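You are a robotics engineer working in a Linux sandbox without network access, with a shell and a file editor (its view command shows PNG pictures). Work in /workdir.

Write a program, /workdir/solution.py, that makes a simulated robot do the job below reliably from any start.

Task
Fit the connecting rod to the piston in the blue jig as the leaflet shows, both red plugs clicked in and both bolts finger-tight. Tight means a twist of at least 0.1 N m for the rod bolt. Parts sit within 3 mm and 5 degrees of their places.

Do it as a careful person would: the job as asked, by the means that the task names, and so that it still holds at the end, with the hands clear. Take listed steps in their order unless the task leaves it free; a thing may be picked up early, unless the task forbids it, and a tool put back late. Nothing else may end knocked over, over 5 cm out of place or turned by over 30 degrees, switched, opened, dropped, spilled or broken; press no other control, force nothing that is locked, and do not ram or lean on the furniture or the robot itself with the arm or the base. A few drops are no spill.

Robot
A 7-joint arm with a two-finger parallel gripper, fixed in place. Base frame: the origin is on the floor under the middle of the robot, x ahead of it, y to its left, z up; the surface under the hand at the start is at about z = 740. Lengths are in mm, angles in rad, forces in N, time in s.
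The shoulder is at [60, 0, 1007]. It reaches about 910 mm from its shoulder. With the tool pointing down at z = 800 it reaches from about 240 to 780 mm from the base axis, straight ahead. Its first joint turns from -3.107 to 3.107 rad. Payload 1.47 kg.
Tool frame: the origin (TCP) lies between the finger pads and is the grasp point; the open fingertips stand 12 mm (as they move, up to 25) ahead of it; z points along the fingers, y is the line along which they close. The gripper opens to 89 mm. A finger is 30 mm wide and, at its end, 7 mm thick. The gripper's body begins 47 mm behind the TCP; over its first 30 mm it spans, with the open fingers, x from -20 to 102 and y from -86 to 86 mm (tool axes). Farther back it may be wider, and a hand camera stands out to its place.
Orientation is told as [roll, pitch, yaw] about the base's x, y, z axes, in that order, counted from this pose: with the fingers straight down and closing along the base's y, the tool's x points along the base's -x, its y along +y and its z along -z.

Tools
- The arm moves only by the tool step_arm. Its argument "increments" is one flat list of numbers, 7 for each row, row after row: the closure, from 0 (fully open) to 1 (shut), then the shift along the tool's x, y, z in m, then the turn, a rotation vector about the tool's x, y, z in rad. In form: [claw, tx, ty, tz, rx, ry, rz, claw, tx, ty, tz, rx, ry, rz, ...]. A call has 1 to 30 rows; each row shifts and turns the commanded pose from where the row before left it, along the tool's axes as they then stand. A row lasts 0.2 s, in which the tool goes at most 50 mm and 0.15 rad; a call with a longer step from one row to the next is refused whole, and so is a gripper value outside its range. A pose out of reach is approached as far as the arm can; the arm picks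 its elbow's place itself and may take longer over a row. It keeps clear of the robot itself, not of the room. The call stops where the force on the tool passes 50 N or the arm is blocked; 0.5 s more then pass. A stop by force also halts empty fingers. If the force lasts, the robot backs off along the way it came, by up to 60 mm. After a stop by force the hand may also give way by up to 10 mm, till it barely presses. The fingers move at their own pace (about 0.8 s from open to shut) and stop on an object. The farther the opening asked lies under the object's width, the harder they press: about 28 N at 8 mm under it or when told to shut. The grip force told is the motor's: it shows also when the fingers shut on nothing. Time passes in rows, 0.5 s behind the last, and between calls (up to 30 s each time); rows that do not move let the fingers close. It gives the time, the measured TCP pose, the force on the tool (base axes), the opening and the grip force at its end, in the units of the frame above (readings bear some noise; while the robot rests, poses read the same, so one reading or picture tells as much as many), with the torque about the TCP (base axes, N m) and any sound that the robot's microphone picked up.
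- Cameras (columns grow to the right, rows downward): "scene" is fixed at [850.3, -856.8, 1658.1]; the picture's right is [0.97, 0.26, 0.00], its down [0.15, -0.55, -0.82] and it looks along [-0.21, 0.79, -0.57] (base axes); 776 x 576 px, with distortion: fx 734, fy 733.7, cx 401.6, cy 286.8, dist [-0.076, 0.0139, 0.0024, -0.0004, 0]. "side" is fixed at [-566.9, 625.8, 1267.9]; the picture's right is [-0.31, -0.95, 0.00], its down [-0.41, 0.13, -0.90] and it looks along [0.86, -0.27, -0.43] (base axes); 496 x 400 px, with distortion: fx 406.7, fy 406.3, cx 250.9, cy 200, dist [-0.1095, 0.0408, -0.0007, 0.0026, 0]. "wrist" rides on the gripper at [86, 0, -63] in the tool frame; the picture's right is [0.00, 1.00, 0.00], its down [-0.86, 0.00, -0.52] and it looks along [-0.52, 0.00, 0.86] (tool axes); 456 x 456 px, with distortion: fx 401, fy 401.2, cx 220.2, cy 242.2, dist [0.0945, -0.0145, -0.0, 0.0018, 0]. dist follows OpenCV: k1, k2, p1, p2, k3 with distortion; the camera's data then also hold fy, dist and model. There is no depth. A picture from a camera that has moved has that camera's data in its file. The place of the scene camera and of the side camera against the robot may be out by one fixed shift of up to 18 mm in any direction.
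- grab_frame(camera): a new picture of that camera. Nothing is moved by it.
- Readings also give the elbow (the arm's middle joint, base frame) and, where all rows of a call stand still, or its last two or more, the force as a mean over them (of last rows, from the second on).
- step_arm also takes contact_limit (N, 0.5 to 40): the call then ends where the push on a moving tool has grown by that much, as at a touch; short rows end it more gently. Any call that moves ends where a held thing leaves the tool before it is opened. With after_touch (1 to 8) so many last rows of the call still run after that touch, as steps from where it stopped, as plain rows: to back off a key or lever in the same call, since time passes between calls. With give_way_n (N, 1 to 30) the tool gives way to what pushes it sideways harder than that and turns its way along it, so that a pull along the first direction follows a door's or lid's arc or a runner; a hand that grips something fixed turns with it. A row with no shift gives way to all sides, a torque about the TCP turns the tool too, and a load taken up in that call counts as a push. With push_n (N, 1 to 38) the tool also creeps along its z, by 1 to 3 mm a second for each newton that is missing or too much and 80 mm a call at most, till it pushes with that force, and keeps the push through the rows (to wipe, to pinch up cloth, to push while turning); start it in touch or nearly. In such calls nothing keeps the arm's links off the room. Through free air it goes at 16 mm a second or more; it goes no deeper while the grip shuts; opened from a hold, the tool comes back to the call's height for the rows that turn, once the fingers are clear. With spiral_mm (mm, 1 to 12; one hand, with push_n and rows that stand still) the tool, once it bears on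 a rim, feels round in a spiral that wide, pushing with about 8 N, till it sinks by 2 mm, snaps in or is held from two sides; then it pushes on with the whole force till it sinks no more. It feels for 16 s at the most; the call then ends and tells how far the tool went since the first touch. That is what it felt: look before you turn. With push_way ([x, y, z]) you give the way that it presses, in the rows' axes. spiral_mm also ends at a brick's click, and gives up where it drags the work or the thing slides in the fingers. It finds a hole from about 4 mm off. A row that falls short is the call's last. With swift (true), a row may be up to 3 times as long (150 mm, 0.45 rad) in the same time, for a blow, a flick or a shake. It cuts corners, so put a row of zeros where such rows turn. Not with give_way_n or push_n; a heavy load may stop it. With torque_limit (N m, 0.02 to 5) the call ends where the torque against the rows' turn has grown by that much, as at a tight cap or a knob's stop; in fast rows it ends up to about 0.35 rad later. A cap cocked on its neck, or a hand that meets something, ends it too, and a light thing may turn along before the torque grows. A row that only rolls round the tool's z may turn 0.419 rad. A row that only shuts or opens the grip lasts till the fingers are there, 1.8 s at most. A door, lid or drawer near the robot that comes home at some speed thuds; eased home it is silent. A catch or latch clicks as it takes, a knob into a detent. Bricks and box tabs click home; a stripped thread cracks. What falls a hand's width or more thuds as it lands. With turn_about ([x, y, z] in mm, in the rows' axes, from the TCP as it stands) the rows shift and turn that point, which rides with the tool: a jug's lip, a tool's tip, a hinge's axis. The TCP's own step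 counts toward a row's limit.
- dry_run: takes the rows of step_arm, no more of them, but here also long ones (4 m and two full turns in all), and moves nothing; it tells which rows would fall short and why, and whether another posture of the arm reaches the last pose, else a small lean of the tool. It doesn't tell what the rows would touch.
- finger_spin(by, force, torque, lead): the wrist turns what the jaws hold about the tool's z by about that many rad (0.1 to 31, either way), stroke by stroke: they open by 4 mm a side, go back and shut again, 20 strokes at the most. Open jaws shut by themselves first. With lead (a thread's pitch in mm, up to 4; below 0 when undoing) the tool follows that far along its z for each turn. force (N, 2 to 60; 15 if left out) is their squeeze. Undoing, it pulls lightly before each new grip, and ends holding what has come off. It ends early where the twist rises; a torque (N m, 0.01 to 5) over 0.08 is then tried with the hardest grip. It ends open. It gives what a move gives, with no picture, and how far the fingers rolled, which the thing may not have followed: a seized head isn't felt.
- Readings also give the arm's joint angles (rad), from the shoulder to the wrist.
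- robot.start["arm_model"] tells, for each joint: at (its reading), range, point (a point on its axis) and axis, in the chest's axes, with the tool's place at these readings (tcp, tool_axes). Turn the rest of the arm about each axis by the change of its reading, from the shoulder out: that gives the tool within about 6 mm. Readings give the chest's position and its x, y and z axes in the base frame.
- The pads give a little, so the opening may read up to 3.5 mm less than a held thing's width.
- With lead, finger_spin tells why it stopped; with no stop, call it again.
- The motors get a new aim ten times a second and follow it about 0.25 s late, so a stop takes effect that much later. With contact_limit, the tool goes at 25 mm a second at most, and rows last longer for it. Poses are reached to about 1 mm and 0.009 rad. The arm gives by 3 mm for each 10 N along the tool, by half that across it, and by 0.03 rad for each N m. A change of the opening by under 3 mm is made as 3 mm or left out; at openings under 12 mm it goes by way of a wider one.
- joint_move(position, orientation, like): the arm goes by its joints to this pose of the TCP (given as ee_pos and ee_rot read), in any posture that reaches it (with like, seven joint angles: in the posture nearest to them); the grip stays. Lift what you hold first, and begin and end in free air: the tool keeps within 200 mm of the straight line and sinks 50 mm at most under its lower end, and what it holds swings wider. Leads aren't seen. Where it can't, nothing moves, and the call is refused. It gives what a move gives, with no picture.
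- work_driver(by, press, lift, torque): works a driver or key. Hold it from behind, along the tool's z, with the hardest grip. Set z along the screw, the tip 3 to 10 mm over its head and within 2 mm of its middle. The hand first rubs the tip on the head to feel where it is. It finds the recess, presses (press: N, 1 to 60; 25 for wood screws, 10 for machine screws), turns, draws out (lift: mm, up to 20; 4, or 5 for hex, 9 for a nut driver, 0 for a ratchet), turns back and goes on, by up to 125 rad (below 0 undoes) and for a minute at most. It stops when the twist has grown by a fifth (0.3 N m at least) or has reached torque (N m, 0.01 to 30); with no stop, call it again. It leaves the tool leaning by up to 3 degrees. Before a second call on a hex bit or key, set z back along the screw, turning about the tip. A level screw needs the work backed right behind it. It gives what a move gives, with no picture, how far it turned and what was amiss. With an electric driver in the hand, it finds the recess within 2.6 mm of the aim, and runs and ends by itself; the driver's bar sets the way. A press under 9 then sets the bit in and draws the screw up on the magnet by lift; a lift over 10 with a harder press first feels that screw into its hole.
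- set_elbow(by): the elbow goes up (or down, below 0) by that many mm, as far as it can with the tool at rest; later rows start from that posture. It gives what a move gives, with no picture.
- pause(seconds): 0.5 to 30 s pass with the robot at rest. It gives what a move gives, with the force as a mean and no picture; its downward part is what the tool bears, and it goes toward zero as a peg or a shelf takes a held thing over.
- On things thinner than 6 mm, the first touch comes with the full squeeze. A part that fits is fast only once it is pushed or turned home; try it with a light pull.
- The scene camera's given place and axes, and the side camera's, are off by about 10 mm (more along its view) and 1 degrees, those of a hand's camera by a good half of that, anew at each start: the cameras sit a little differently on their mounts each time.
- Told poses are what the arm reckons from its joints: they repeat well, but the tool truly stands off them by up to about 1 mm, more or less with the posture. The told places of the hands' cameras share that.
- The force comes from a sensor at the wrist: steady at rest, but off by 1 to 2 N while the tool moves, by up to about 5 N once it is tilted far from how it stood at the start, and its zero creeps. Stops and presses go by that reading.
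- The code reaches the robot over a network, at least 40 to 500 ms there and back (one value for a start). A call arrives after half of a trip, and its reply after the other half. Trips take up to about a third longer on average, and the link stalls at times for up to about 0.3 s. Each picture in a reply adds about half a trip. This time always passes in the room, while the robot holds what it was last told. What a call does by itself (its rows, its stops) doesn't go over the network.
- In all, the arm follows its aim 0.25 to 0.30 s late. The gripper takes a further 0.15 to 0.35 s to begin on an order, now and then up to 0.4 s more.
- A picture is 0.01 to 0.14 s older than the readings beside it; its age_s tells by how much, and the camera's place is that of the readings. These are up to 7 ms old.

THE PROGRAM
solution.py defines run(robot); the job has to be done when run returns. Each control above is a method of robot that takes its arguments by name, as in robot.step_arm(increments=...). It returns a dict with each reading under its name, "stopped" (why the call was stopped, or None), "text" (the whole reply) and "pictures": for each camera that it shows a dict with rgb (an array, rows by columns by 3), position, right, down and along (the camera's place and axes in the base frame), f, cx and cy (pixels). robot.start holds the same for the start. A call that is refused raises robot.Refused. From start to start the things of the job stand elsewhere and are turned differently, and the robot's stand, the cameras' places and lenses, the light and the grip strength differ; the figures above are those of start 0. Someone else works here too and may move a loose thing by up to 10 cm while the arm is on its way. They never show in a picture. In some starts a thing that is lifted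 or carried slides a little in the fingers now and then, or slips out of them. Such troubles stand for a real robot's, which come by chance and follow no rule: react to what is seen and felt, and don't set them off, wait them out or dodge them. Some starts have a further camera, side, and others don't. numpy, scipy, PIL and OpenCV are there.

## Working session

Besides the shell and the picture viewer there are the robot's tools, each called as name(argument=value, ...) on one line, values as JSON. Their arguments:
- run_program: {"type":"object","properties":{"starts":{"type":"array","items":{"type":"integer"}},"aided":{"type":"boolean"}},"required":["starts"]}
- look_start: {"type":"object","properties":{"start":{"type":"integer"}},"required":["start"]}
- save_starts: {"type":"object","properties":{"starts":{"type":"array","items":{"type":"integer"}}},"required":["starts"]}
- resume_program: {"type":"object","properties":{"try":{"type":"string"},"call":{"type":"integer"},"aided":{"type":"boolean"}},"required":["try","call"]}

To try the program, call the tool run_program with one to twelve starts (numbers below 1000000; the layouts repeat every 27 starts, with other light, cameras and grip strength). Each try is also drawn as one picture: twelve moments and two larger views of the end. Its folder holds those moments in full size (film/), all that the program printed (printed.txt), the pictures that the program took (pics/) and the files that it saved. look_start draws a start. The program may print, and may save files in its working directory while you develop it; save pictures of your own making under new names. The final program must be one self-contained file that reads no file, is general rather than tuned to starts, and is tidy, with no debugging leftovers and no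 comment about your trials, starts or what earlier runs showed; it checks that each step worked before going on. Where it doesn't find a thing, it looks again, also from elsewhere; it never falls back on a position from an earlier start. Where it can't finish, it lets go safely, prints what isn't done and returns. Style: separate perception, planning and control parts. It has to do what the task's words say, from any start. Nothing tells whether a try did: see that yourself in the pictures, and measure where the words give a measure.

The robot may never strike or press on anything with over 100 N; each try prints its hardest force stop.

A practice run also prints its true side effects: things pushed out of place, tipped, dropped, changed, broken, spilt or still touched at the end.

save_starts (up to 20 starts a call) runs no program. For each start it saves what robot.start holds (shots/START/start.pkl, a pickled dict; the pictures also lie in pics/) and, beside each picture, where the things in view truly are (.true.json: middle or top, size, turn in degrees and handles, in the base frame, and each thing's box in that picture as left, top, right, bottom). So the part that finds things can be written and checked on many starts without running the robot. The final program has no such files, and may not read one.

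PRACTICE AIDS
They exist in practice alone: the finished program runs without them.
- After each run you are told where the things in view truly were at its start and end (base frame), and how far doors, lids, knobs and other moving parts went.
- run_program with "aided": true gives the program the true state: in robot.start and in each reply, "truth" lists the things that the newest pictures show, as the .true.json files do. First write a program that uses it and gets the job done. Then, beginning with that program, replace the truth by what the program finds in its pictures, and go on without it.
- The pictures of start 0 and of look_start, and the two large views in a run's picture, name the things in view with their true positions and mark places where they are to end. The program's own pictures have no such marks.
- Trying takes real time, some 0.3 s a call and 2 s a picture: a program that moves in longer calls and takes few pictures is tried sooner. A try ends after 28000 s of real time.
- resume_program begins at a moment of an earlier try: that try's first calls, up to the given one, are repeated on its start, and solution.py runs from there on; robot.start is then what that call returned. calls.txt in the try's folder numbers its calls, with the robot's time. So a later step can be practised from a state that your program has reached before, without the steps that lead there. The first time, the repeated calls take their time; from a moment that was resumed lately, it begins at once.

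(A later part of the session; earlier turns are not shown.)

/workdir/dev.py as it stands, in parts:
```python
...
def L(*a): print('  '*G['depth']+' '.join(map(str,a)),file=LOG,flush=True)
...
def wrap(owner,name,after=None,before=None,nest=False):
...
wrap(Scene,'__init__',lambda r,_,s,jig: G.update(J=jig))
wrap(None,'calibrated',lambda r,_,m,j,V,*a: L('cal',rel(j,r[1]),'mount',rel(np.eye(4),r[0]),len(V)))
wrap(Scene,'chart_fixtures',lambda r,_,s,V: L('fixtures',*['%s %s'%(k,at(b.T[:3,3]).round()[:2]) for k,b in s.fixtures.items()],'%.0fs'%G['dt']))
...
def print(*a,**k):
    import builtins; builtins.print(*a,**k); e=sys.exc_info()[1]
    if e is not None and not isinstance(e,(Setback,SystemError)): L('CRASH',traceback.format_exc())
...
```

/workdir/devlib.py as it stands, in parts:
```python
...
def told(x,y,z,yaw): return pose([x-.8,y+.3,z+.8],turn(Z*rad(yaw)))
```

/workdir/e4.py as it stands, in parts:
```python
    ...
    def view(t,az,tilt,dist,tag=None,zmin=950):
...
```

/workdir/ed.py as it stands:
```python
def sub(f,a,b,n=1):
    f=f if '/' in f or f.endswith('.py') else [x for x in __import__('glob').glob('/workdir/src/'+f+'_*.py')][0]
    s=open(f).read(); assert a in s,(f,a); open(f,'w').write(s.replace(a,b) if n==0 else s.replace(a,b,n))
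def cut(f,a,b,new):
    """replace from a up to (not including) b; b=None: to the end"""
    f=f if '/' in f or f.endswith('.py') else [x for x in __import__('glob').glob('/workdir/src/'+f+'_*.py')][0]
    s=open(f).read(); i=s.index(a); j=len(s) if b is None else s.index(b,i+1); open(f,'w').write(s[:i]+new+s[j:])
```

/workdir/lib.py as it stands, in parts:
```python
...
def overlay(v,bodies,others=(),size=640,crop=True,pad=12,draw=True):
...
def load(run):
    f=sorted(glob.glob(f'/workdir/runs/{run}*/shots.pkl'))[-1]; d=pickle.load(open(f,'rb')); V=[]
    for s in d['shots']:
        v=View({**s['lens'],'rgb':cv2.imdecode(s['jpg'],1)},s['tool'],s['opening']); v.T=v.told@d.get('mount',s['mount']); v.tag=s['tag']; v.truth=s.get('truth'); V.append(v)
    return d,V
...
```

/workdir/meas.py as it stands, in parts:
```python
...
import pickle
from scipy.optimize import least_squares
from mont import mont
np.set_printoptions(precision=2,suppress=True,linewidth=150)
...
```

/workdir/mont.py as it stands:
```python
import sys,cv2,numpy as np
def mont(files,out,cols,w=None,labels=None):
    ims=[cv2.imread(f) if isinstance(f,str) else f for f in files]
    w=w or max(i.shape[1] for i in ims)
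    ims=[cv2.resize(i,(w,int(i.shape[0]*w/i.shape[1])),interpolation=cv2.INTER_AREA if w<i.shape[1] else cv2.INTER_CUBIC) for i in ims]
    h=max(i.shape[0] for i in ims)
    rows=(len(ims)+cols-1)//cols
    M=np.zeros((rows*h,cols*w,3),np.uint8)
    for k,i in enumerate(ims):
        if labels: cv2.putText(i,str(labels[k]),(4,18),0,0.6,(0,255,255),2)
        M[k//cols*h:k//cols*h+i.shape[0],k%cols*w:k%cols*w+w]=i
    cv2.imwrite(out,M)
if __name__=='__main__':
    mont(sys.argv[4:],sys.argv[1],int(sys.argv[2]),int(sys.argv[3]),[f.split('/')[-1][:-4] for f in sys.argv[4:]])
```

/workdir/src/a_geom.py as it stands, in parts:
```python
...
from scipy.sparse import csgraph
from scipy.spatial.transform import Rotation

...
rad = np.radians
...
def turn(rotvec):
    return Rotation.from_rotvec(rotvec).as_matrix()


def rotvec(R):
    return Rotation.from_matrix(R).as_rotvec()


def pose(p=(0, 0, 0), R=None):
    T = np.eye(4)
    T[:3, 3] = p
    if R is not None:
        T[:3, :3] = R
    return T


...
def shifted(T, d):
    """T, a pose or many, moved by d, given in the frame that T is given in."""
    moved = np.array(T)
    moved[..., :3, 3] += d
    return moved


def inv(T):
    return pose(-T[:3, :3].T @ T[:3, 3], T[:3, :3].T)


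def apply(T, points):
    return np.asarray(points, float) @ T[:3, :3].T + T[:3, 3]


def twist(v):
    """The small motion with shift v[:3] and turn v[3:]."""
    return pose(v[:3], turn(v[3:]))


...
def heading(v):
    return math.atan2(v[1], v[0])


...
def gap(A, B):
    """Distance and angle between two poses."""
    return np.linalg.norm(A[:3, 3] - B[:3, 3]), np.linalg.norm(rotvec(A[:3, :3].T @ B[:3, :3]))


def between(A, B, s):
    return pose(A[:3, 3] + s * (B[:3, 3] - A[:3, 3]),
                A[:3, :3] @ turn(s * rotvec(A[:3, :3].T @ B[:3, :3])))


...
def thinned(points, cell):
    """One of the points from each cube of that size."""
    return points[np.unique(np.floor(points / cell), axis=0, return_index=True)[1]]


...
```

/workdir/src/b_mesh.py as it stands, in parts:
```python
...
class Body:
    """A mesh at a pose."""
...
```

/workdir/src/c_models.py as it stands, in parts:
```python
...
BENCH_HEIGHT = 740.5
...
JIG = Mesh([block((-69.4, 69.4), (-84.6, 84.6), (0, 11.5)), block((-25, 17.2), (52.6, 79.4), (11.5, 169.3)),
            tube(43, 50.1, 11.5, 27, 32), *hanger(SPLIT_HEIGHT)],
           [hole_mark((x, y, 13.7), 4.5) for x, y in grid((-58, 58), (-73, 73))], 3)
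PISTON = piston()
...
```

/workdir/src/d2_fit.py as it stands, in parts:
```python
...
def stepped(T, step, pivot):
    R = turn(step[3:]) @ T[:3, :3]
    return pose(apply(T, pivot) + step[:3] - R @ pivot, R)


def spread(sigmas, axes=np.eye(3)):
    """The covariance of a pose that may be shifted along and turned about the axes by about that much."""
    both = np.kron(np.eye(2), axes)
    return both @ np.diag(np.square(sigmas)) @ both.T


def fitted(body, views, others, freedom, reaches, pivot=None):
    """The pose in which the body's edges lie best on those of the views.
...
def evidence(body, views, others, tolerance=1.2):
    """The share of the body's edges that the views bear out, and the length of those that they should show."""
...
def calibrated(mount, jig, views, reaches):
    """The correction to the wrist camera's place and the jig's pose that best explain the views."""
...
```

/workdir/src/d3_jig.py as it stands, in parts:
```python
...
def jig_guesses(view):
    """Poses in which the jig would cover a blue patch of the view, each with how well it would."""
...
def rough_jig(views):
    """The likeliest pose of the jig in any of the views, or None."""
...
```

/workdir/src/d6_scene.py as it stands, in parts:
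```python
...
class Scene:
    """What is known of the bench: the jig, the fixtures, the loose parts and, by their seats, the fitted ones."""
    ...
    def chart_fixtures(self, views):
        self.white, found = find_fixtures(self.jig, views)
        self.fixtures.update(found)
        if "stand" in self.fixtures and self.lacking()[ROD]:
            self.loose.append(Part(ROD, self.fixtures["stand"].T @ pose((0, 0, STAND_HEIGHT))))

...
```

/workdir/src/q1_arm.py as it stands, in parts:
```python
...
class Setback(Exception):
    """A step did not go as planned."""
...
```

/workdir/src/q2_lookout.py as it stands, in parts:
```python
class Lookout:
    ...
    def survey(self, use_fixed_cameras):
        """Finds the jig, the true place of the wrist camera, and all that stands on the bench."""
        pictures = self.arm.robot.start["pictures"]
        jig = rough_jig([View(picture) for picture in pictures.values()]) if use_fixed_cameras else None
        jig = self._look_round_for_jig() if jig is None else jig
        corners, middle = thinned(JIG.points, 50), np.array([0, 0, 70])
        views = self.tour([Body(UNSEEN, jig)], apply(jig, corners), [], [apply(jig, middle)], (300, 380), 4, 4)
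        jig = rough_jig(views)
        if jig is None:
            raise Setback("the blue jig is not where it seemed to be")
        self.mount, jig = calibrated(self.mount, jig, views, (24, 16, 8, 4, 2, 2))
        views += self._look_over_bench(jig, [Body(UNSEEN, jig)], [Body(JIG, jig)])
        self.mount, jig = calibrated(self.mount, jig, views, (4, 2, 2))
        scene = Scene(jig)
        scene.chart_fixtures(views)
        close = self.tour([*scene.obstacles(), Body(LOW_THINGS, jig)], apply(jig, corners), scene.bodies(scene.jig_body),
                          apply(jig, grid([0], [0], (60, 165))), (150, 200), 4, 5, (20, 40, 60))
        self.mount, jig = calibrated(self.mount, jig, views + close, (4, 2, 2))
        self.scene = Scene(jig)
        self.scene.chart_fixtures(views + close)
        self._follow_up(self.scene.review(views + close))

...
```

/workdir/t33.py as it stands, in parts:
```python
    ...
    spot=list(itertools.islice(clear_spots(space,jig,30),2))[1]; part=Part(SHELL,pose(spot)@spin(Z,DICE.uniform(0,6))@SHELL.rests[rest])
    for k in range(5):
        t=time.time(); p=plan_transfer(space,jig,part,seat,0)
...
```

View /workdir/v/a.png

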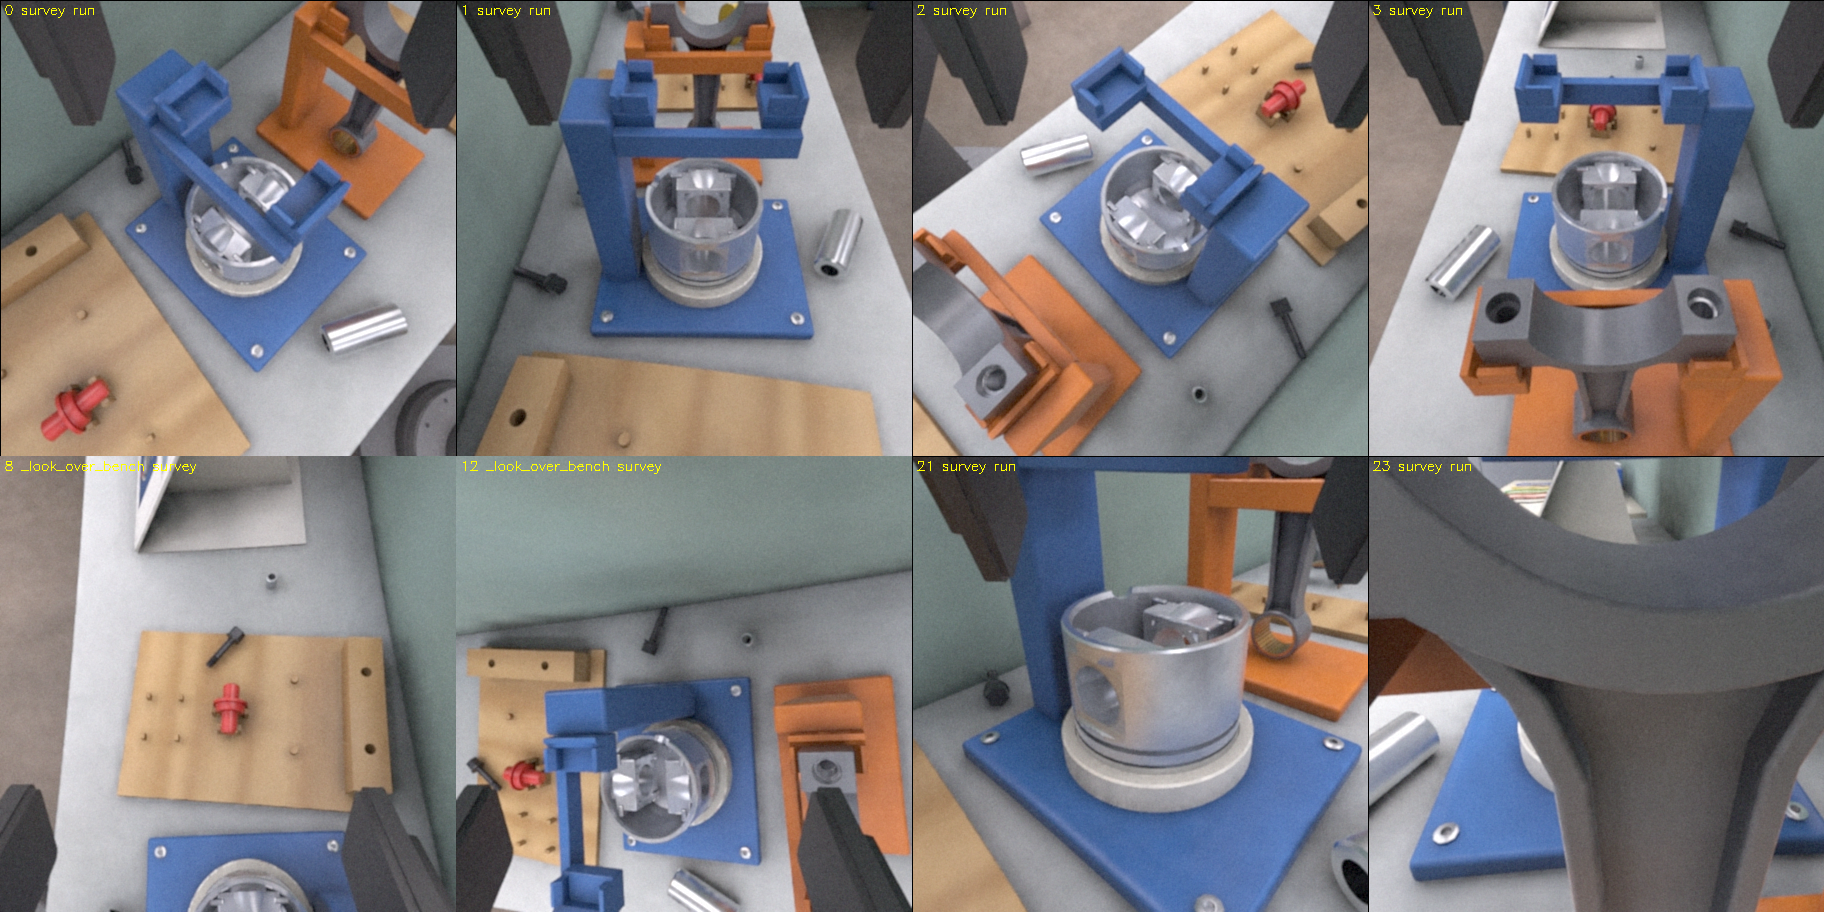

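```bash
cd /workdir; export OMP_NUM_THREADS=1 OPENBLAS_NUM_THREADS=1; cat src/d3_jig.py; sed -n 1,112p src/d2_fit.py; grep -h -m1 "^cal" runs/0[45][0-9]*/log.txt | cut -c1-100
```

```text
def blue_of(view):
    """How surely each pixel has the jig's blue, from 0 to 1."""
    pale = view.rgb.sum(2, dtype=int) >= np.percentile(view.rgb.sum(2, dtype=int), 70)
    red, blue = np.moveaxis(view.tints - np.median(view.tints[pale], axis=0), 2, 0)
    return np.clip(np.minimum(blue - red - 0.35, 3 * blue - 0.2) / 0.25, 0, 1).astype(np.float32)


def jig_guesses(view):
    """Poses in which the jig would cover a blue patch of the view, each with how well it would."""
    blue = blue_of(view)
    patches = cv2.morphologyEx((blue > 0.5).astype(np.uint8), cv2.MORPH_CLOSE, np.ones((11, 11)))
    _, _, stats, middles = cv2.connectedComponentsWithStats(patches)
    for patch in 1 + np.argsort(-stats[1:, cv2.CC_STAT_AREA])[:5]:
        spot = view.on_level(middles[patch], BENCH_HEIGHT + 60) - 60 * Z
        if stats[patch, cv2.CC_STAT_AREA] < 100 or not 300 < np.linalg.norm(spot[:2]) < 950:
            continue
        for yaw in heading(spot) - rad(span(30, 150, 7.5)):
            T = pose(spot, turn(Z * yaw))
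            for _ in range(2):
                score, by = covering(blue, view.silhouette([Body(JIG, T)]) & ~view.silhouette([Body(PISTON, T)]))
                middle = T[:3, 3] + 40 * Z
                T = shifted(T, view.on_level(view.project(middle) + by, middle[2]) - middle)
            yield score, T


def covering(image, shape):
    """The best overlap, from 0 to 1, of the shape with the image near it, and the shift that gives it."""
    left, top, width, height = cv2.boundingRect(shape.astype(np.uint8))
    if min(width, height) < 8:
        return 0.0, np.zeros(2)
    margin = max(width, height) // 3
    window = np.pad(image, margin)[top:top + height + 2 * margin, left:left + width + 2 * margin]
    template = shape[top:top + height, left:left + width].astype(np.float32)
    _, most, _, place = cv2.minMaxLoc(cv2.matchTemplate(window, template, cv2.TM_CCORR))
    return 2 * most / (template.sum() + window.sum()), np.array(place, float) - margin


def rough_jig(views):
    """The likeliest pose of the jig in any of the views, or None."""
    best, found = 0.16, None
    for view in views:
        for overlap, T in sorted(jig_guesses(view), key=lambda guess: -guess[0])[:8]:
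            for reaches in ((8, 5), (3, 2)):
                T = fitted(Body(JIG, T), [view], [Body(PISTON, T)], spread([15, 15, 3, 0.002, 0.002, 0.1]), reaches)
            score = overlap * evidence(Body(JIG, T), [view], [Body(PISTON, T)], 1.5)[0]
            if score > best:
                best, found = score, T
    return found


def outlines_of(body, views, others):
    return [Outline(view, body, [*others, *view.fingers]) for view in views]


def drift(T, origin, pivot):
    """The shift of pivot, a point of the body, and the turn that lead from origin to T."""
    return np.concatenate([apply(T, pivot) - apply(origin, pivot), rotvec(T[:3, :3] @ origin[:3, :3].T)])


def stepped(T, step, pivot):
    R = turn(step[3:]) @ T[:3, :3]
    return pose(apply(T, pivot) + step[:3] - R @ pivot, R)


def spread(sigmas, axes=np.eye(3)):
    """The covariance of a pose that may be shifted along and turned about the axes by about that much."""
    both = np.kron(np.eye(2), axes)
    return both @ np.diag(np.square(sigmas)) @ both.T


def fitted(body, views, others, freedom, reaches, pivot=None):
    """The pose in which the body's edges lie best on those of the views.

    freedom is the covariance of the given pose, taken at the pivot, a point in the body's frame.
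    """
    T, stiffness = body.T, np.linalg.inv(freedom)
    pivot = body.mesh.middle if pivot is None else pivot
    for reach in reaches:
        outlines = outlines_of(Body(body.mesh, T), views, others)
        rows = [(o.jacobian(apply(T, pivot)), *o.search(reach), o.weights) for o in outlines]
        step, _ = settle(*map(np.concatenate, zip(*rows)), stiffness, stiffness @ drift(T, body.T, pivot), reach)
        T = stepped(T, step, pivot)
    return T


def evidence(body, views, others, tolerance=1.2):
    """The share of the body's edges that the views bear out, and the length of those that they should show."""
    borne, length = 0.0, 0.0
    for outline in outlines_of(body, views, others):
        offsets, strengths = outline.search(tolerance + 0.5)
        if len(offsets):
            borne += outline.weights @ (strengths * np.exp(-0.5 * (offsets / tolerance) ** 2)).max(1)
            length += outline.weights.sum()
    return borne / max(length, 1.0), length


def calibrated(mount, jig, views, reaches):
    """The correction to the wrist camera's place and the jig's pose that best explain the views."""
    stiffness = np.diag(1 / np.square([30, 30, 3, 0.002, 0.002, 0.2, 6, 6, 12, 0.012, 0.012, 0.012]))
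    expected = jig
    for reach in reaches:
        rows = []
        for view in views:
            view.T = view.told @ mount
            outline = Outline(view, Body(JIG, jig), [Body(PISTON, jig), *view.fingers])
            of_camera = outline.jacobian(view.position) @ np.kron(np.eye(2), view.T[:3, :3])
            rows.append((np.column_stack([outline.jacobian(jig[:3, 3]), -of_camera]),
                         *outline.search(reach), outline.weights))
        so_far = np.concatenate([drift(jig, expected, np.zeros(3)), drift(mount, np.eye(4), np.zeros(3))])
        step, _ = settle(*map(np.concatenate, zip(*rows)), stiffness, stiffness @ so_far, reach)
        jig, mount = stepped(jig, step[:6], np.zeros(3)), mount @ twist(step[6:])
    for view in views:
        view.T = view.told @ mount
    return mount, jig


def upright(part):
    """The part's pose, turned about its own axis, if it has one, till its x points up or ahead."""
    if not part.kind.lathed:
        return part.T
    axis = part.T[:3, 2]
    return pose(part.T[:3, 3], frame_from(axis, np.cross(axis, Z) if abs(axis[2]) < 0.9 else Y))


def best_fit(kind, starts, views, others, freedom, reaches=(10, 5, 3, 2), pivot=None):
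    """The part, fitted from each of the starting poses, that the views bear out best."""
    parts = []
    for start, roll in itertools.product(starts, kind.rolls):
        own = freedom
        if kind.lathed:
            along = np.outer(*[np.concatenate([np.zeros(3), start[:3, 2]])] * 2)
            own = (np.eye(6) - along) @ freedom @ (np.eye(6) - along) + along * (0.1 if len(kind.rolls) > 1 else 1e-8)
        part = Part(kind, fitted(Part(kind, start @ roll), views, others, own, reaches, pivot))
        part.share, part.length = evidence(part, views, others)
        if kind.lathed:
            part.T = pose(part.T[:3, 3], frame_from(part.T[:3, 2], start[:3, 1]))
        parts.append(part)
    return max(parts, key=lambda part: part.share)


LOOSE = spread([5, 5, 3, 0.12, 0.12, 0.12])
ON_TOP = spread([5, 5, 0.05, 3e-4, 3e-4, 0.1])


def laid_down(part, bench, slant, slack):
    """The part's pose when set exactly on the bench or on a board, or None if it does not nearly lie so."""
    kind, T = part.kind, upright(part)
    up = min(((rest @ S)[2, :3] for rest in kind.rests for S in kind.alike), key=lambda up: angle_between(up, T[2, :3]))
    rested = stepped(part.T, np.concatenate([np.zeros(3), np.cross(T[:3, :3] @ up, Z)]), kind.mesh.middle)
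    above = min(apply(rested, kind.mesh.corners)[:, 2].min() - bench - np.array([0, BOARD_TOP]), key=abs)
    return shifted(rested, -Z * above) if angle_between(up, T[2, :3]) < slant and abs(above) < slack else None


def measured(part, views, others, bench, reaches=(8, 5, 3, 2)):
    """The part as the views show it: lying on a top, unless they clearly speak against that."""
    free = best_fit(part.kind, [part.T], views, others, LOOSE, reaches)
    starts = [T for T in (laid_down(start, bench, rad(20), 4.5) for start in (free, part)) if T is not None]
    if not starts:
        return free
    lying = best_fit(part.kind, starts, views, others, ON_TOP, (5, 3, 2))
    lying.lying = True
    return lying if lying.share > 0.86 * free.share - 0.04 * (part.kind is SLEEVE) else free
cal [ 3.4  2.2 -1.2] r[-0.2 -0.1  0.2] mount [3.1 1.5 3.1] r[-0.  -0.1 -0.4] 4
cal [ 7.  -1.4  0.8] r[ 0.4 -0.2  0. ] mount [-6.  -3.6 -2.2] r[-0.5 -0.1 -0.1] 4
cal [ 3.7  2.9 -1.8] r[ 0.3 -0.5  0.5] mount [-0.1 -1.7  3.5] r[-0.6  0.5 -0.2] 4
cal [ -0.2   7.7 -10.3] r[ 0.3 -0.2 -0.1] mount [-3.  -3.  11.5] r[-0.1 -0.4 -0.1] 4
cal [11.6 -3.3 18.9] r[-0.  -0.  -3.1] mount [  5.4   4.6 -21.1] r[ 0.2 -2.1  2.5] 4
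cal [ 3.3  2.2 -1.2] r[-0.2 -0.1  0.1] mount [3.4 1.6 3. ] r[-0.  -0.2 -0.3] 4
cal [ 7.3 -1.4  0.5] r[ 0.4 -0.2  0.1] mount [-6.3 -3.9 -2. ] r[-0.5 -0.1 -0.2] 4
cal [ 3.7  2.8 -2.2] r[ 0.3 -0.5  0.1] mount [ 0.8 -2.   3.7] r[-0.6  0.3  0.1] 4
cal [ -0.1   7.6 -10.1] r[ 0.3 -0.2  0.3] mount [-4.1 -3.1 11.3] r[-0.1 -0.2 -0.4] 4
cal [11.6 -3.2 18.3] r[-0.  -0.  -3.2] mount [  5.5   4.1 -20.6] r[ 0.1 -2.2  2.5] 4
cal [-5.1  3.  -9.3] r[-0.5  0.4 -0.9] mount [ 1.2 -0.6 11.5] r[ 0.1 -0.1  1.2] 4
cal [-5.9 -3.7  4. ] r[ 0.5  0.  -0.3] mount [-4.9 -1.8 -6.8] r[0.  0.1 0.5] 4
cal [7.2 1.8 6.3] r[-0.  -1.2 -0.4] mount [ 3.1  2.1 -1. ] r[-1.2 -0.3  0.1] 4
cal [-5.   5.8  1.4] r[0.2 0.2 0.3] mount [2.6 3.6 2.1] r[-0.3  0.3 -0.1] 4
cal [-7.1 -1.5 14.4] r[ 0.1  0.6 -0.1] mount [ -2.9  -4.6 -24.7] r[-0.6  0.7  0.2] 4
cal [ 0.5 -2.1 -6.2] r[ 0.  -0.1  0.3] mount [-3.4 -4.8  4.8] r[-0.2  0.2 -0.2] 4
cal [-4.7 -2.3 -3.7] r[ 0.  -0.3  0.3] mount [ 5.5 -0.2  3.9] r[ 0.1 -0.1 -0.3] 4
cal [4.1 5.2 6.8] r[ 1.  -0.7 -0.3] mount [ 1.1  3.5 -3. ] r[-0.6  0.5  0.8] 4
cal [7.  1.7 6.5] r[-0.  -1.2 -0.5] mount [ 3.7  2.4 -1.2] r[-1.1 -0.4  0.3] 4
cal [-7.1 -0.8 13.1] r[ 0.   0.7 -0.2] mount [ -3.2  -4.8 -24.8] r[-0.7  0.8  0.2] 4
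cal [-4.7 -2.3 -3.9] r[ 0.1 -0.3  0.6] mount [ 4.4 -0.4  4.2] r[ 0.1  0.1 -0.5] 4
cal [-9.4  5.5  7.8] r[ 0.3  0.2 -0.4] mount [  5.2  -1.4 -11.9] r[ 0.1 -0.   0.5] 4
cal [-2.3  6.  -3.7] r[-0.1 -0.3  1.2] mount [0.1 2.6 6.7] r[ 0.   0.5 -1.1] 4
cal [-9.   5.3  7.4] r[0.2 0.1 0. ] mount [  3.3  -1.6 -11.3] r[0.1 0.3 0. ] 4
cal [-7.3  6.7 10.1] r[-0.2  0.5  4.9] mount [ -7.7   2.7 -13. ] r[ 0.2  2.7 -3.8] 4
cal [-5.3  6.   0.7] r[ 0.4  0.5 -0.5] mount [ 5.2 -0.8 -3.4] r[0.5 0.  0.7] 4
```

```bash
cd /workdir; export OMP_NUM_THREADS=1 OPENBLAS_NUM_THREADS=1; cat > t52.py <<'E'
exec(open('/workdir/lib.py').read())
d,V=load('057_start25'); J=d['jig']; print(J[:3,3],np.degrees(heading(J[:3,0])))
def rel(T): return '%s r%s'%(T[:3,3].round(1),np.degrees(rotvec(T[:3,:3])).round(1))
print([round(evidence(Body(JIG,J),[v],[Body(PISTON,J)])[0],2) for v in V[:25]])
ims=[overlay(V[i],[Body(JIG,J),Body(PISTON,J)],V[i].fingers,size=456,crop=False) for i in (0,1,2,3,8,12,21,20)]
cv2.imwrite('v/a.png',np.vstack([np.hstack(ims[:4]),np.hstack(ims[4:])]))
T=pose((266,492,740.5),turn(Z*rad(-45)))
for reaches in((24,16,8,4,2,2),(40,32,24,16,8,4,2,2)):
    m,j=calibrated(np.eye(4),T,V[:4],reaches); print(rel(m),j[:3,3],np.degrees(heading(j[:3,0])),evidence(Body(JIG,j),V[:4],[Body(PISTON,j)]))
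    m,j=calibrated(m,j,V[:20],(8,4,2,2)); print(rel(m),j[:3,3],np.degrees(heading(j[:3,0])),evidence(Body(JIG,j),V[:20],[Body(PISTON,j)]))
E
python t52.py
```

```text
[264.99 493.08 741.24] -41.46616443835946
[np.float64(0.46), np.float64(0.48), np.float64(0.24), np.float64(0.19), np.float64(0.17), np.float64(0.12), np.float64(0.22), 0.0, np.float64(0.23), np.float64(0.52), np.float64(0.15), 0.0, np.float64(0.2), 0.0, 0.0, np.float64(0.11), np.float64(0.23), 0.0, np.float64(0.22), np.float64(0.15), np.float64(0.18), np.float64(0.16), np.float64(0.11), np.float64(0.08), np.float64(0.15)]
[  6.   -3.4 -15.9] r[-0.9  0.3 -0.5] [266.03 492.75 741.14] -45.10054653223064 (np.float64(0.4775436119255625), np.float64(3751.0893550023516))
[  5.3  -3.2 -15.5] r[-0.9  0.4 -0.6] [266.02 492.81 740.71] -44.943456120371344 (np.float64(0.49083999736842254), np.float64(9758.40707542019))
[  6.   -3.4 -15.9] r[-0.9  0.3 -0.5] [266.03 492.75 741.14] -45.101076892284034 (np.float64(0.47753672481919424), np.float64(3751.0934967715502))
[  5.3  -3.2 -15.5] r[-0.9  0.4 -0.6] [266.02 492.81 740.71] -44.94355545783958 (np.float64(0.49081125304231027), np.float64(9758.390858639368))
```

View /workdir/v/a.png

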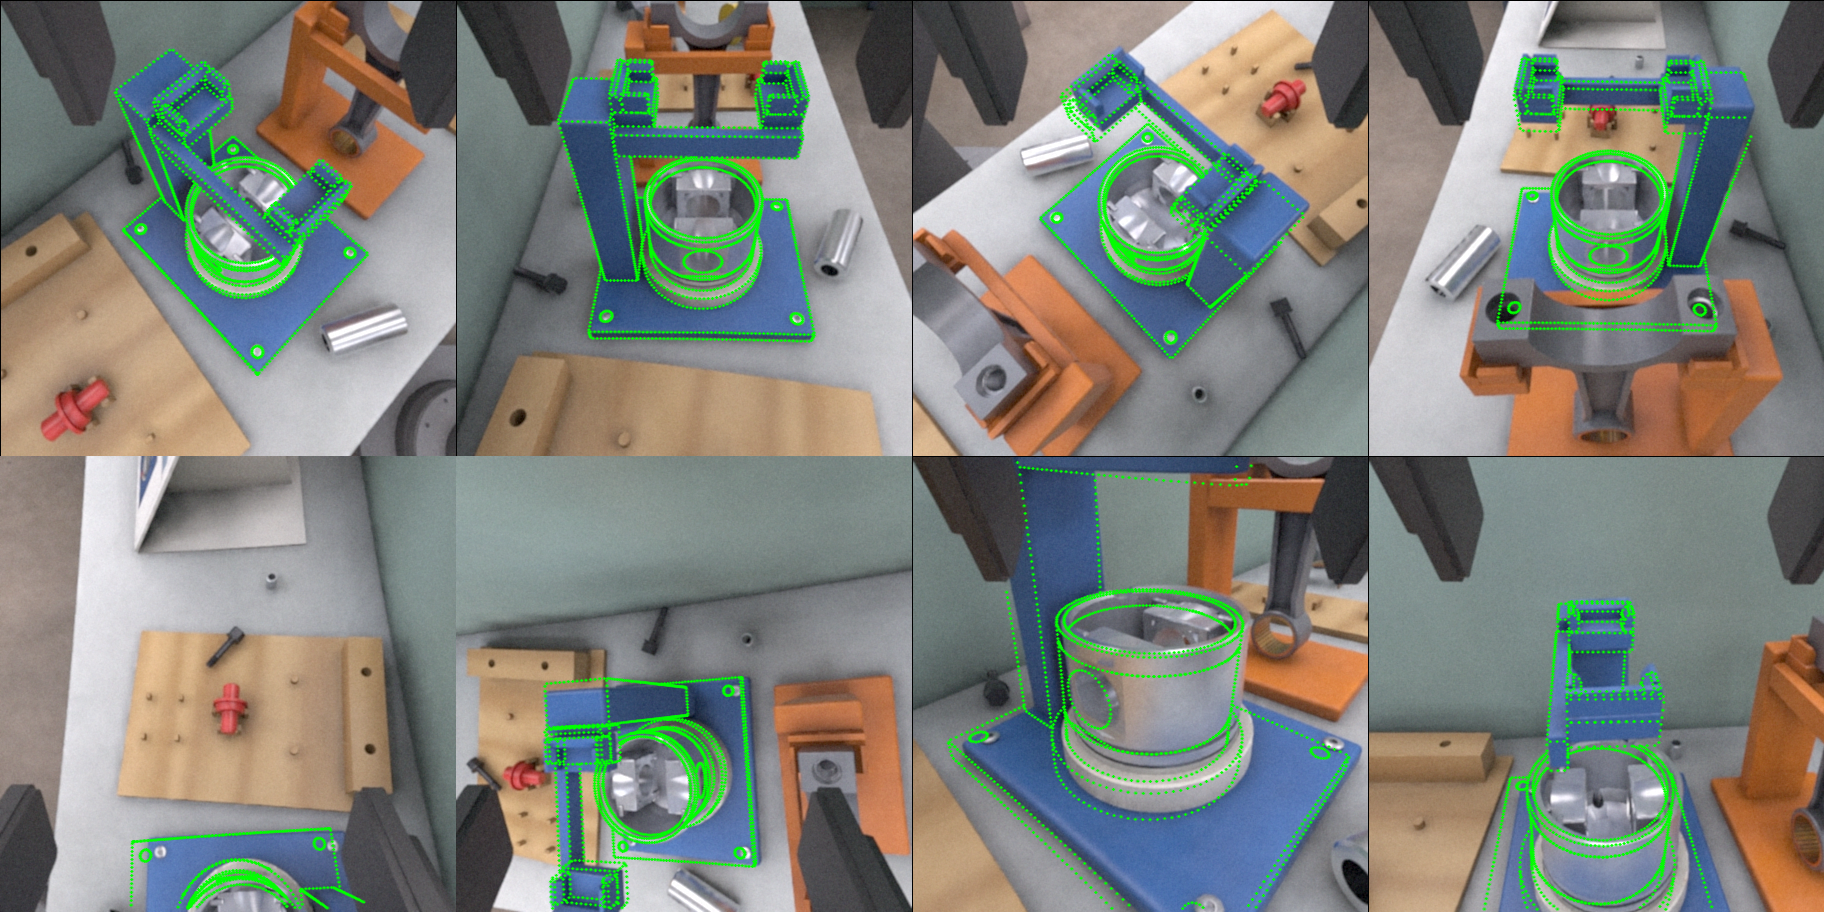

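```bash
cd /workdir; export OMP_NUM_THREADS=1 OPENBLAS_NUM_THREADS=1; grep -n "^UNSEEN\|^LEFT_END" -A2 src/c_models.py; cat > /tmp/e.py <<'E'
from ed import *
s=open('/workdir/src/d3_jig.py').read()
open('/workdir/src/d3_jig.py','w').write(s.rstrip('\n')+'''


def jig_evidence(jig, views):
    return evidence(Body(JIG, jig), views, [Body(PISTON, jig)])[0]


def first_calibration(views):
    """The wrist camera's correction and the jig's pose that suit all the views best, from many guesses; or None."""
    best, found = 0.0, None
    singly = [T for T in (rough_jig([view]) for view in views) if T is not None]
    if len(singly) > 1:
        agreeing = min(itertools.combinations(singly, 2), key=lambda pair: np.dot(gap(*pair), (1, 200)))
        singly.append(shifted(between(*agreeing, 0.5), np.median([T[:3, 3] for T in singly], 0) - between(*agreeing, 0.5)[:3, 3]))
    for guess, depth in itertools.product(singly, (0, -18, 18)):
        mount, jig = calibrated(pose(depth * Z), pose([*guess[:2, 3], BENCH_HEIGHT], guess[:3, :3]), views, (24, 16, 8, 4, 2, 2))
        score = jig_evidence(jig, views)
        if score > best:
            best, found = score, (mount, jig)
    return found


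''')
E
python /tmp/e.py; cat > t53.py <<'E'
exec(open('/workdir/lib.py').read())
rng=np.random.default_rng(int(sys.argv[1]))
for run in sys.argv[2:]:
    d,V=load(run); J=d['jig']; true=d['mount']
    if '057_start25' in run: true,J=calibrated(np.eye(4),pose((266,492,740.5),turn(Z*rad(-45))),V[:20],(24,16,8,4,2,2))
    V=V[:20]; cams=[v.told@true for v in V]; out=[]
    for v,c in zip(V,cams): v.T=c
    ev=jig_evidence(J,V)
    for k in range(3):
        E=true if k==0 else twist(rng.normal(size=6)*[6,6,15,.014,.014,.014])
        for v,c in zip(V,cams): v.T=v.told=c@inv(E)
        t=time.time(); j=rough_jig(V[:4]); m0,j0=calibrated(np.eye(4),j,V[:4],(24,16,8,4,2,2))
        for v in V: v.T=v.told
        t=time.time(); m,j=first_calibration(V[:4])
        out.append('old %.0f new %.0f/%.1f (%.0fs)'%(gap(m0,E)[0],gap(m,E)[0],57*gap(m,E)[1],time.time()-t))
    print(run,'ev %.2f'%ev,' | '.join(out),flush=True)
E
python t53.py 1 057_start25 048_start12 057_start24 057_start26 057_start10 048_start19 & python t53.py 2 048_start14 048_start21 048_start23 051_start17 051_start20 045_start13; wait
```

```text
77:LEFT_END = Mesh([block((-950, -340), (-172, 400), (0, 280))], spacing=500)
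78:UNSEEN = Mesh([block((-950, 680), (-220, 400), (-60, 215)), block((-950, -290), (-220, 400), (0, 290)),
79-               block((-1500, 1500), (WALL - 35, 400), (0, 1200)), block((-1500, 1500), (95, 400), (415, 1200))],
80-              spacing=500)
048_start14 ev 0.47 old 1 new 1/0.3 (3s) | old 2 new 1/0.4 (3s) | old 1 new 1/0.4 (3s)
057_start25 ev 0.49 old 14 new 1/0.2 (4s) | old 1 new 1/0.2 (4s) | old 1 new 1/0.2 (3s)
048_start21 ev 0.61 old 1 new 1/0.4 (3s) | old 1 new 1/0.4 (3s) | old 1 new 1/0.4 (3s)
048_start12 ev 0.58 old 2 new 2/0.5 (3s) | old 2 new 2/0.5 (3s) | old 2 new 2/0.5 (3s)
048_start23 ev 0.54 old 1 new 1/0.2 (3s) | old 31 new 31/2.8 (3s) | old 1 new 1/0.3 (4s)
057_start24 ev 0.46 old 1 new 1/0.1 (3s) | old 17 new 47/6.3 (3s) | old 30 new 27/3.6 (4s)
051_start17 ev 0.51 old 2 new 2/0.2 (4s) | old 2 new 2/0.2 (4s) | old 10 new 2/0.3 (3s)
057_start26 ev 0.50 old 1 new 1/0.2 (4s) | old 15 new 1/0.2 (4s) | old 1 new 1/0.2 (4s)
051_start20 ev 0.58 old 1 new 1/0.3 (3s) | old 20 new 1/0.3 (3s) | old 17 new 1/0.3 (3s)
057_start10 ev 0.53 old 3 new 3/1.2 (4s) | old 3 new 3/1.1 (4s) | old 3 new 3/1.1 (4s)
045_start13 ev 0.55 old 1 new 1/0.3 (3s) | old 1 new 1/0.3 (3s) | old 1 new 32/5.1 (3s)
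048_start19 ev 0.53 old 1 new 1/0.2 (4s) | old 1 new 1/0.3 (4s) | old 1 new 1/0.2 (4s)
```

```bash
cd /workdir; export OMP_NUM_THREADS=1 OPENBLAS_NUM_THREADS=1; head -30 src/a_geom.py | grep -n import; cat > /tmp/e.py <<'E'
from ed import *
cut('d3','def first_calibration',None,'''def jig_as_seen(view, guess):
    """Where the view alone shows the jig, by the camera's told place."""
    view.T, freedom = view.told, spread([15, 15, 15, 0.015, 0.015, 0.1])
    guesses = [guess, *(T for _, T in sorted(jig_guesses(view), key=lambda guess: -guess[0])[:4])]
    fits = [fitted(Body(JIG, shifted(T, rise * Z)), [view], [Body(PISTON, T)], freedom, reaches)
            for T in guesses for rise in (-15, 15) for reaches in ((24, 12, 6, 3, 2), (8, 5, 3, 2))]
    return max(fits, key=lambda T: jig_evidence(T, [view]))


def reconciled(sightings, guess):
    """The camera's correction and the jig's pose that explain best where each view alone shows the jig."""
    corners = thinned(JIG.points, 50)

    def solution(steps):
        return twist(steps[6:]), stepped(guess, steps[:6], np.zeros(3))

    def errors(steps):
        mount, jig = solution(steps)
        seen = [apply(inv(view.told) @ T, corners) - apply(inv(view.told @ mount) @ jig, corners) for view, T in sightings]
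        return np.concatenate([steps / CALIBRATION_SPREAD, *(error.ravel() / 3 for error in seen)])

    return solution(least_squares(errors, np.zeros(12), x_scale=CALIBRATION_SPREAD).x)


def first_calibration(guess, views):
    """The wrist camera's correction and the jig's pose that suit all the views best."""
    sightings = [(view, jig_as_seen(view, guess)) for view in views]
    choices = [*itertools.combinations(sightings, 2), *itertools.combinations(sightings, 3), sightings]
    found = []
    for choice, reaches in itertools.product(choices, ((16, 8, 4, 2, 2), (5, 3, 2))):
        mount, jig = calibrated(*reconciled(choice, guess), views, reaches)
        found.append((jig_evidence(jig, views), mount, jig))
    return max(found, key=lambda option: option[0])[1:]


''')
sub('d2','''    stiffness = np.diag(1 / np.square([30, 30, 3, 0.002, 0.002, 0.2, 6, 6, 12, 0.012, 0.012, 0.012]))
    expected = jig
''','''    stiffness, expected = np.diag(1 / CALIBRATION_SPREAD ** 2), jig
''')
sub('d2','def calibrated(','CALIBRATION_SPREAD = np.array([30, 30, 3, 0.002, 0.002, 0.2, 6, 6, 12, 0.012, 0.012, 0.012])\n\n\ndef calibrated(')
sub('a','from scipy.spatial.transform','from scipy.optimize import least_squares\nfrom scipy.spatial.transform')
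sub('t53.py','first_calibration(V[:4])','first_calibration(j,V[:4])')
sub('t53.py',"range(3)","range(5)")
E
python /tmp/e.py; python t53.py 1 057_start25 048_start12 057_start24 057_start26 057_start10 048_start19 & python t53.py 2 048_start14 048_start21 048_start23 051_start17 051_start20 045_start13; wait
```

```text
7:import collections
8:import contextlib
9:import copy
10:import functools
11:import itertools
12:import math
14:import cv2
15:import numpy as np
16:from scipy import ndimage
17:from scipy.sparse import csgraph
18:from scipy.spatial.transform import Rotation
048_start14 ev 0.47 old 1 new 1/0.3 (4s) | old 2 new 2/0.4 (4s) | old 1 new 1/0.4 (4s) | old 1 new 1/0.4 (4s) | old 1 new 1/0.3 (4s)
057_start25 ev 0.49 old 14 new 1/0.2 (4s) | old 1 new 1/0.2 (4s) | old 1 new 1/0.2 (4s) | old 1 new 1/0.2 (4s) | old 1 new 1/0.2 (4s)
048_start21 ev 0.61 old 1 new 1/0.4 (4s) | old 42 new 1/0.4 (3s) | old 1 new 1/0.4 (3s) | old 1 new 1/0.4 (3s) | old 3 new 1/0.4 (3s)
048_start12 ev 0.58 old 2 new 2/0.5 (4s) | old 15 new 2/0.5 (4s) | old 27 new 2/0.6 (4s) | old 2 new 2/0.5 (4s) | old 2 new 2/0.5 (4s)
048_start23 ev 0.54 old 1 new 1/0.1 (4s) | old 21 new 1/0.1 (4s) | old 20 new 1/0.1 (3s) | old 1 new 1/0.1 (4s) | old 1 new 1/0.1 (3s)
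057_start24 ev 0.46 old 1 new 1/0.1 (4s) | old 1 new 1/0.1 (4s) | old 1 new 1/0.1 (4s) | old 1 new 1/0.2 (4s) | old 1 new 1/0.1 (4s)
051_start17 ev 0.51 old 2 new 2/0.3 (4s) | old 2 new 2/0.3 (4s) | old 2 new 2/0.3 (4s) | old 2 new 2/0.3 (4s) | old 2 new 2/0.3 (4s)
057_start26 ev 0.50 old 1 new 1/0.1 (4s) | old 1 new 1/0.2 (4s) | old 1 new 1/0.2 (4s) | old 1 new 1/0.2 (4s) | old 24 new 1/0.2 (4s)
051_start20 ev 0.58 old 1 new 1/0.3 (4s) | old 1 new 1/0.3 (4s) | old 1 new 1/0.3 (4s) | old 14 new 1/0.3 (4s) | old 10 new 1/0.3 (4s)
057_start10 ev 0.53 old 3 new 3/1.1 (4s) | old 3 new 3/1.2 (4s) | old 14 new 3/1.0 (4s) | old 27 new 3/1.1 (4s) | old 7 new 3/1.1 (4s)
045_start13 ev 0.55 old 1 new 1/0.3 (4s) | old 1 new 1/0.3 (4s) | old 19 new 1/0.3 (4s) | old 19 new 1/0.3 (4s) | old 7 new 1/0.3 (4s)
048_start19 ev 0.53 old 1 new 1/0.3 (4s) | old 23 new 1/0.2 (4s) | old 1 new 1/0.3 (4s) | old 1 new 1/0.2 (4s) | old 17 new 1/0.2 (4s)
```

```bash
cd /workdir; export OMP_NUM_THREADS=1 OPENBLAS_NUM_THREADS=1; cat > /tmp/e.py <<'E'
from ed import *
sub('q2','''        pictures = self.arm.robot.start["pictures"]
''','''        pictures, self.mount = self.arm.robot.start["pictures"], np.eye(4)
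''')
sub('q2','self.mount, jig = calibrated(self.mount, jig, views, (24, 16, 8, 4, 2, 2))','self.mount, jig = first_calibration(jig, views)')
sub('q2','''        self.mount, jig = calibrated(self.mount, jig, views, (4, 2, 2))
        scene = Scene(jig)
        scene.chart_fixtures(views)
''','''        self.mount, jig = calibrated(self.mount, jig, views, (6, 4, 2, 2))
        scene = Scene(jig)
        scene.chart_fixtures(views)
        if jig_evidence(jig, views) < 0.28 or "stand" not in scene.fixtures:
            raise Setback("the pictures of the jig and the rod's stand do not agree")
''')
sub('dev.py',"wrap(None,'calibrated',lambda r,_,m,j,V,*a: L(","wrap(None,'calibrated',lambda r,_,m,j,V,*a: len(V)>4 and L(")
E
python /tmp/e.py
for r in 057_start24 057_start10; do grep -B7 "held thing left" runs/$r/log.txt | cut -c1-160; done; cat slips.py | head -5; sed -n '364,370p' runs/057_start24/calls.txt; sed -n '383,389p' runs/057_start10/calls.txt; cat src/p3_route.py
```

```text
  left [  0.9  35.4 268.1] F[-0.4  0.4 -0.2] op 19.6  [c342 p68]
  check 0.54 [ 0.9 -0.7  0.3] r[ 0.5  0.4 -0. ] true [0. 1. 0.] tilt 0 [c350 p70]
== front sleeve 0.0 [c350 p70] clock 890 real 1356 cpu 394
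  confirm True sleeve [ -62.  -159.3    7.7] lying 0.56 by 0.7 mm 0.0 deg [c358 p72]
  plan ('[ -62.  -159.4   33.6] tilt 0 lean 0 cam 120', 'w 12.0 op 25', '') 2s
  picked op 12.1 refit 0.3 mm 0.0 deg [c368 p74]
  *** heard: thud [c369 p74]
  !!! the arm was stopped on its way (the held thing left the tool) [c369 p74]
recover [-15.7 -79.6 217.3] F[0.1 0.1 0.5] op 0.0 the held thing left the tool; the commanded p [c369 p74]
  touch 4 [434.4  84.1  30.8] F[ 0.1  0.5 -0.5] op 11.6 the force on the tool changed by as much as w to go 5.6 [c362 p73]
  advanced short 0.5 [434.4  84.1  30.8] F[ 0.1  0.5 -0.5] op 11.6 the force on the tool changed by as much as w [c362 p73]
  left [456.9  83.7  70.6] F[ 0.1  0.4 -1.1] op 24.8  [c364 p73]
  confirm True sleeve [421.3  83.6   8.7] lying 0.40 by 0.9 mm 0.2 deg [c377 p75]
  plan ('[421.3  83.6  34.6] tilt 0 lean -0 cam -30', 'w 12.0 op 25', '') 2s
  picked op 11.6 refit 0.2 mm 0.1 deg [c385 p77]
  *** heard: thud [c388 p77]
  !!! the arm was stopped on its way (the held thing left the tool) [c388 p77]
recover [253.5  11.7 222.4] F[-1.2 -0.1 -0.4] op 0.0 the held thing left the tool; the commanded p [c388 p77]
import sys,glob,re
for pat in sys.argv[1:]:
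  for f in sorted(glob.glob(f'/workdir/runs/{pat}*/log.txt')):
    o=[];cur=''
    for l in open(f):
364 932.2 s step_arm
365 933.4 s step_arm
366 933.9 s grab_frame
367 935.8 s step_arm
368 939.0 s step_arm
369 941.5 s joint_move
370 943.1 s step_arm
383 868.8 s step_arm
384 876.1 s step_arm
385 878.2 s step_arm
386 880.4 s joint_move
387 882.1 s step_arm
388 883.9 s joint_move
389 885.2 s step_arm
class Router:
    """Finds ways between postures: by straight moves out of a tight place, by the joints through free air."""

    AIR = 11.0
    EFFORT = np.array([1.0, 1.0, 0.6, 0.8, 0.5, 0.6, 0.25])

    def __init__(self, space, opening, load):
        self.space, self.opening, self.load = space, opening, load
        self.kinematics = space.kinematics

    def exits(self, q, T):
        """Ways into free air of one straight move each. A way is a list of poses with their postures."""
        home = heading(self.kinematics.shoulder - T[:3, 3])
        slanting = [unit(level(home + rad(aside)) + rise * Z)
                    for rise in (1.0, 3.0, 0.2) for aside in (0, 45, -45, 90, -90, 135, -135)]
        found = []
        for way in (Z, -T[:3, 2], *slanting):
            if len(found) >= 6:
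                break
            here, posture = T, q
            for length in (40, 100, 180, 270):
                there = shifted(T, way * length)
                here, posture = there, self.space.line(posture, here, there, self.opening, self.load, 2.5)
                if posture is None:
                    break
                if self.space.margins(posture[None], self.opening, self.load)[0] > self.AIR:
                    found.append([(there, posture)])
        return found

    def crooked_exits(self, q, T):
        """Ways into free air of several straight moves, found by growing a tree of short moves at random."""
        poses, postures, parents = T[None], q[None], np.array([0])
        room = self.space.margins(postures, self.opening, self.load, poses)
        floor, shares, count = min(room[0] - 0.3, 0.5), np.arange(1, 7) / 6, 80
        for _ in range(45):
            heights = poses[:, 2, 3] - BENCH_HEIGHT
            if np.any((room > self.AIR) & (heights > 290)):
                break
            marks = (poses[:, :3] @ [[0, 90], [0, 0], [0, -90], [1, 1]]).reshape(-1, 6) // 30
            _, cell, crowd = np.unique(marks, axis=0, return_inverse=True, return_counts=True)
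            odds = np.exp(room / 6 + np.minimum(heights, 300) / 35) / crowd[cell.ravel()] ** 1.5
            origins = DICE.choice(len(poses), count, p=odds / odds.sum())
            shifts = 36 * unit(DICE.normal(size=(count, 3)) + 0.4 * Z)
            turns = DICE.normal(size=(count, 3)) * DICE.uniform(0, 0.12, (count, 1))
            tried = np.repeat(poses[origins], len(shares), axis=0)
            tried[:, :3, 3] += (shifts[:, None] * shares[:, None]).reshape(-1, 3)
            tried[:, :3, :3] = turn((turns[:, None] * shares[:, None]).reshape(-1, 3)) @ tried[:, :3, :3]
            before = np.repeat(postures[origins], len(shares), axis=0)
            reached, valid = self.kinematics.refine(tried, before, 10)
            margins = self.space.margins(reached, self.opening, self.load, tried)
            valid &= self.kinematics.within_limits(reached) & (np.abs(reached - before).max(1) < 0.5)
            valid &= margins > np.repeat(np.clip(room[origins] - 0.7, floor, 3), len(shares))
            lengths = np.cumprod(valid.reshape(count, -1), axis=1).sum(1)
            ends = (np.arange(count) * len(shares) + lengths - 1)[lengths > 0]
            poses, postures, room, parents = (np.concatenate(pair) for pair in (
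                (poses, tried[ends]), (postures, reached[ends]), (room, margins[ends]), (parents, origins[lengths > 0])))
        found = []
        for end in [i for i in np.argsort(-poses[:, 2, 3]) if room[i] > self.AIR][:2]:
            chain = [end]
            while chain[0]:
                chain.insert(0, parents[chain[0]])
            way = self._straightened([(poses[i], postures[i]) for i in chain])
            found += [way[:n] for n in range(1, len(way) + 1)
                      if self.space.margins(way[n - 1][1][None], self.opening, self.load)[0] > self.AIR]
        return found

    def _straightened(self, chain):
        """The chain's links after the first, without those that a straight move can skip."""
        way, at = [], 0
        while at < len(chain) - 1:
            here, q = chain[at]
            at = next((i for i in range(min(at + 8, len(chain) - 1), at + 1, -1)
                       if self.space.line(q, here, chain[i][0], self.opening, self.load, 3) is not None), at + 1)
            way.append(chain[at])
        return way

    def is_free(self, a, b):
        path = np.linspace(a, b, 2 + int(np.sum(np.abs(b - a) * self.EFFORT) / 0.02))
        return all(self.space.margins(q, self.opening, self.load).min() > self.AIR - 1 for q in (path[::9], path))

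    def hubs(self, a, b, aside):
        """Drawn-in postures in free air, with the tool down or with the wrist as in a or b."""
        faces = np.linspace(a[0] + 0.7 * a[2], b[0] + 0.7 * b[2], 3)
        found = []
        for (lean, elbow), by in itertools.product(((-0.48, 1.8), (-0.3, 1.95), (-0.1, 1.65)), aside):
            found += [[face + by, lean, 0, elbow, 0, np.pi - lean - elbow, (a[6] + b[6]) / 2] for face in faces]
            found += [[face + by, lean, 0, elbow, *end[4:]] for face, end in zip(faces[::2], (a, b))]
        found = np.array(found)
        found = found[(self.space.margins(found, self.opening, self.load) > self.AIR) & (np.abs(found[:, 0]) < 2.6)]
        return list(zip(self.kinematics.forward(found)[0], found))

    def route(self, start, start_pose, goal, goal_pose):
        """Legs (tool pose, posture, whether straight) from start to goal, or None."""
        if self.is_free(start, goal):
            return [(goal_pose, goal, False)]
        ends = [(start_pose, start), (goal_pose, goal)]
        outs, ins = self.exits(start, start_pose), self.exits(goal, goal_pose)
        legs = self._search(ends, outs, ins, self.hubs(start, goal, [0]))
        return legs or self._search(ends, outs + self.crooked_exits(start, start_pose),
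                                    ins + self.crooked_exits(goal, goal_pose), self.hubs(start, goal, [0, -0.9, 0.9]))

    def _search(self, ends, outs, ins, hubs):
        nodes = [*ends, *(way[-1] for way in outs + ins), *hubs]
        q = np.array([posture for _, posture in nodes])
        cost = np.abs(q[:, None] - q) @ self.EFFORT + 0.4
        for end in (0, 1):
            if self.space.margins(q[end][None], self.opening, self.load)[0] < self.AIR - 1:
                cost[end] = cost[:, end] = np.inf
        known = {(0, 2 + i): [(*link, True) for link in way] for i, way in enumerate(outs)}
        known.update({(2 + len(outs) + i, 1): [(*link, True) for link in [*way[-2::-1], ends[1]]]
                      for i, way in enumerate(ins)})
        for (i, j), legs in known.items():
            cost[i, j] = np.abs(q[i] - q[j]) @ self.EFFORT + 0.4 * len(legs)
        cost[0, 1] = np.inf
        while True:
            lengths, before = csgraph.dijkstra(cost, indices=0, return_predecessors=True)
            if not np.isfinite(lengths[1]):
                return None
            path = [1]
            while path[0] != 0:
                path.insert(0, before[path[0]])
            for i, j in zip(path, path[1:]):
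                if (i, j) not in known and not self.is_free(q[i], q[j]):
                    cost[i, j] = np.inf
                    break
                known.setdefault((i, j), [(*nodes[j], False)])
            else:
                return [leg for edge in zip(path, path[1:]) for leg in known[edge]]
```

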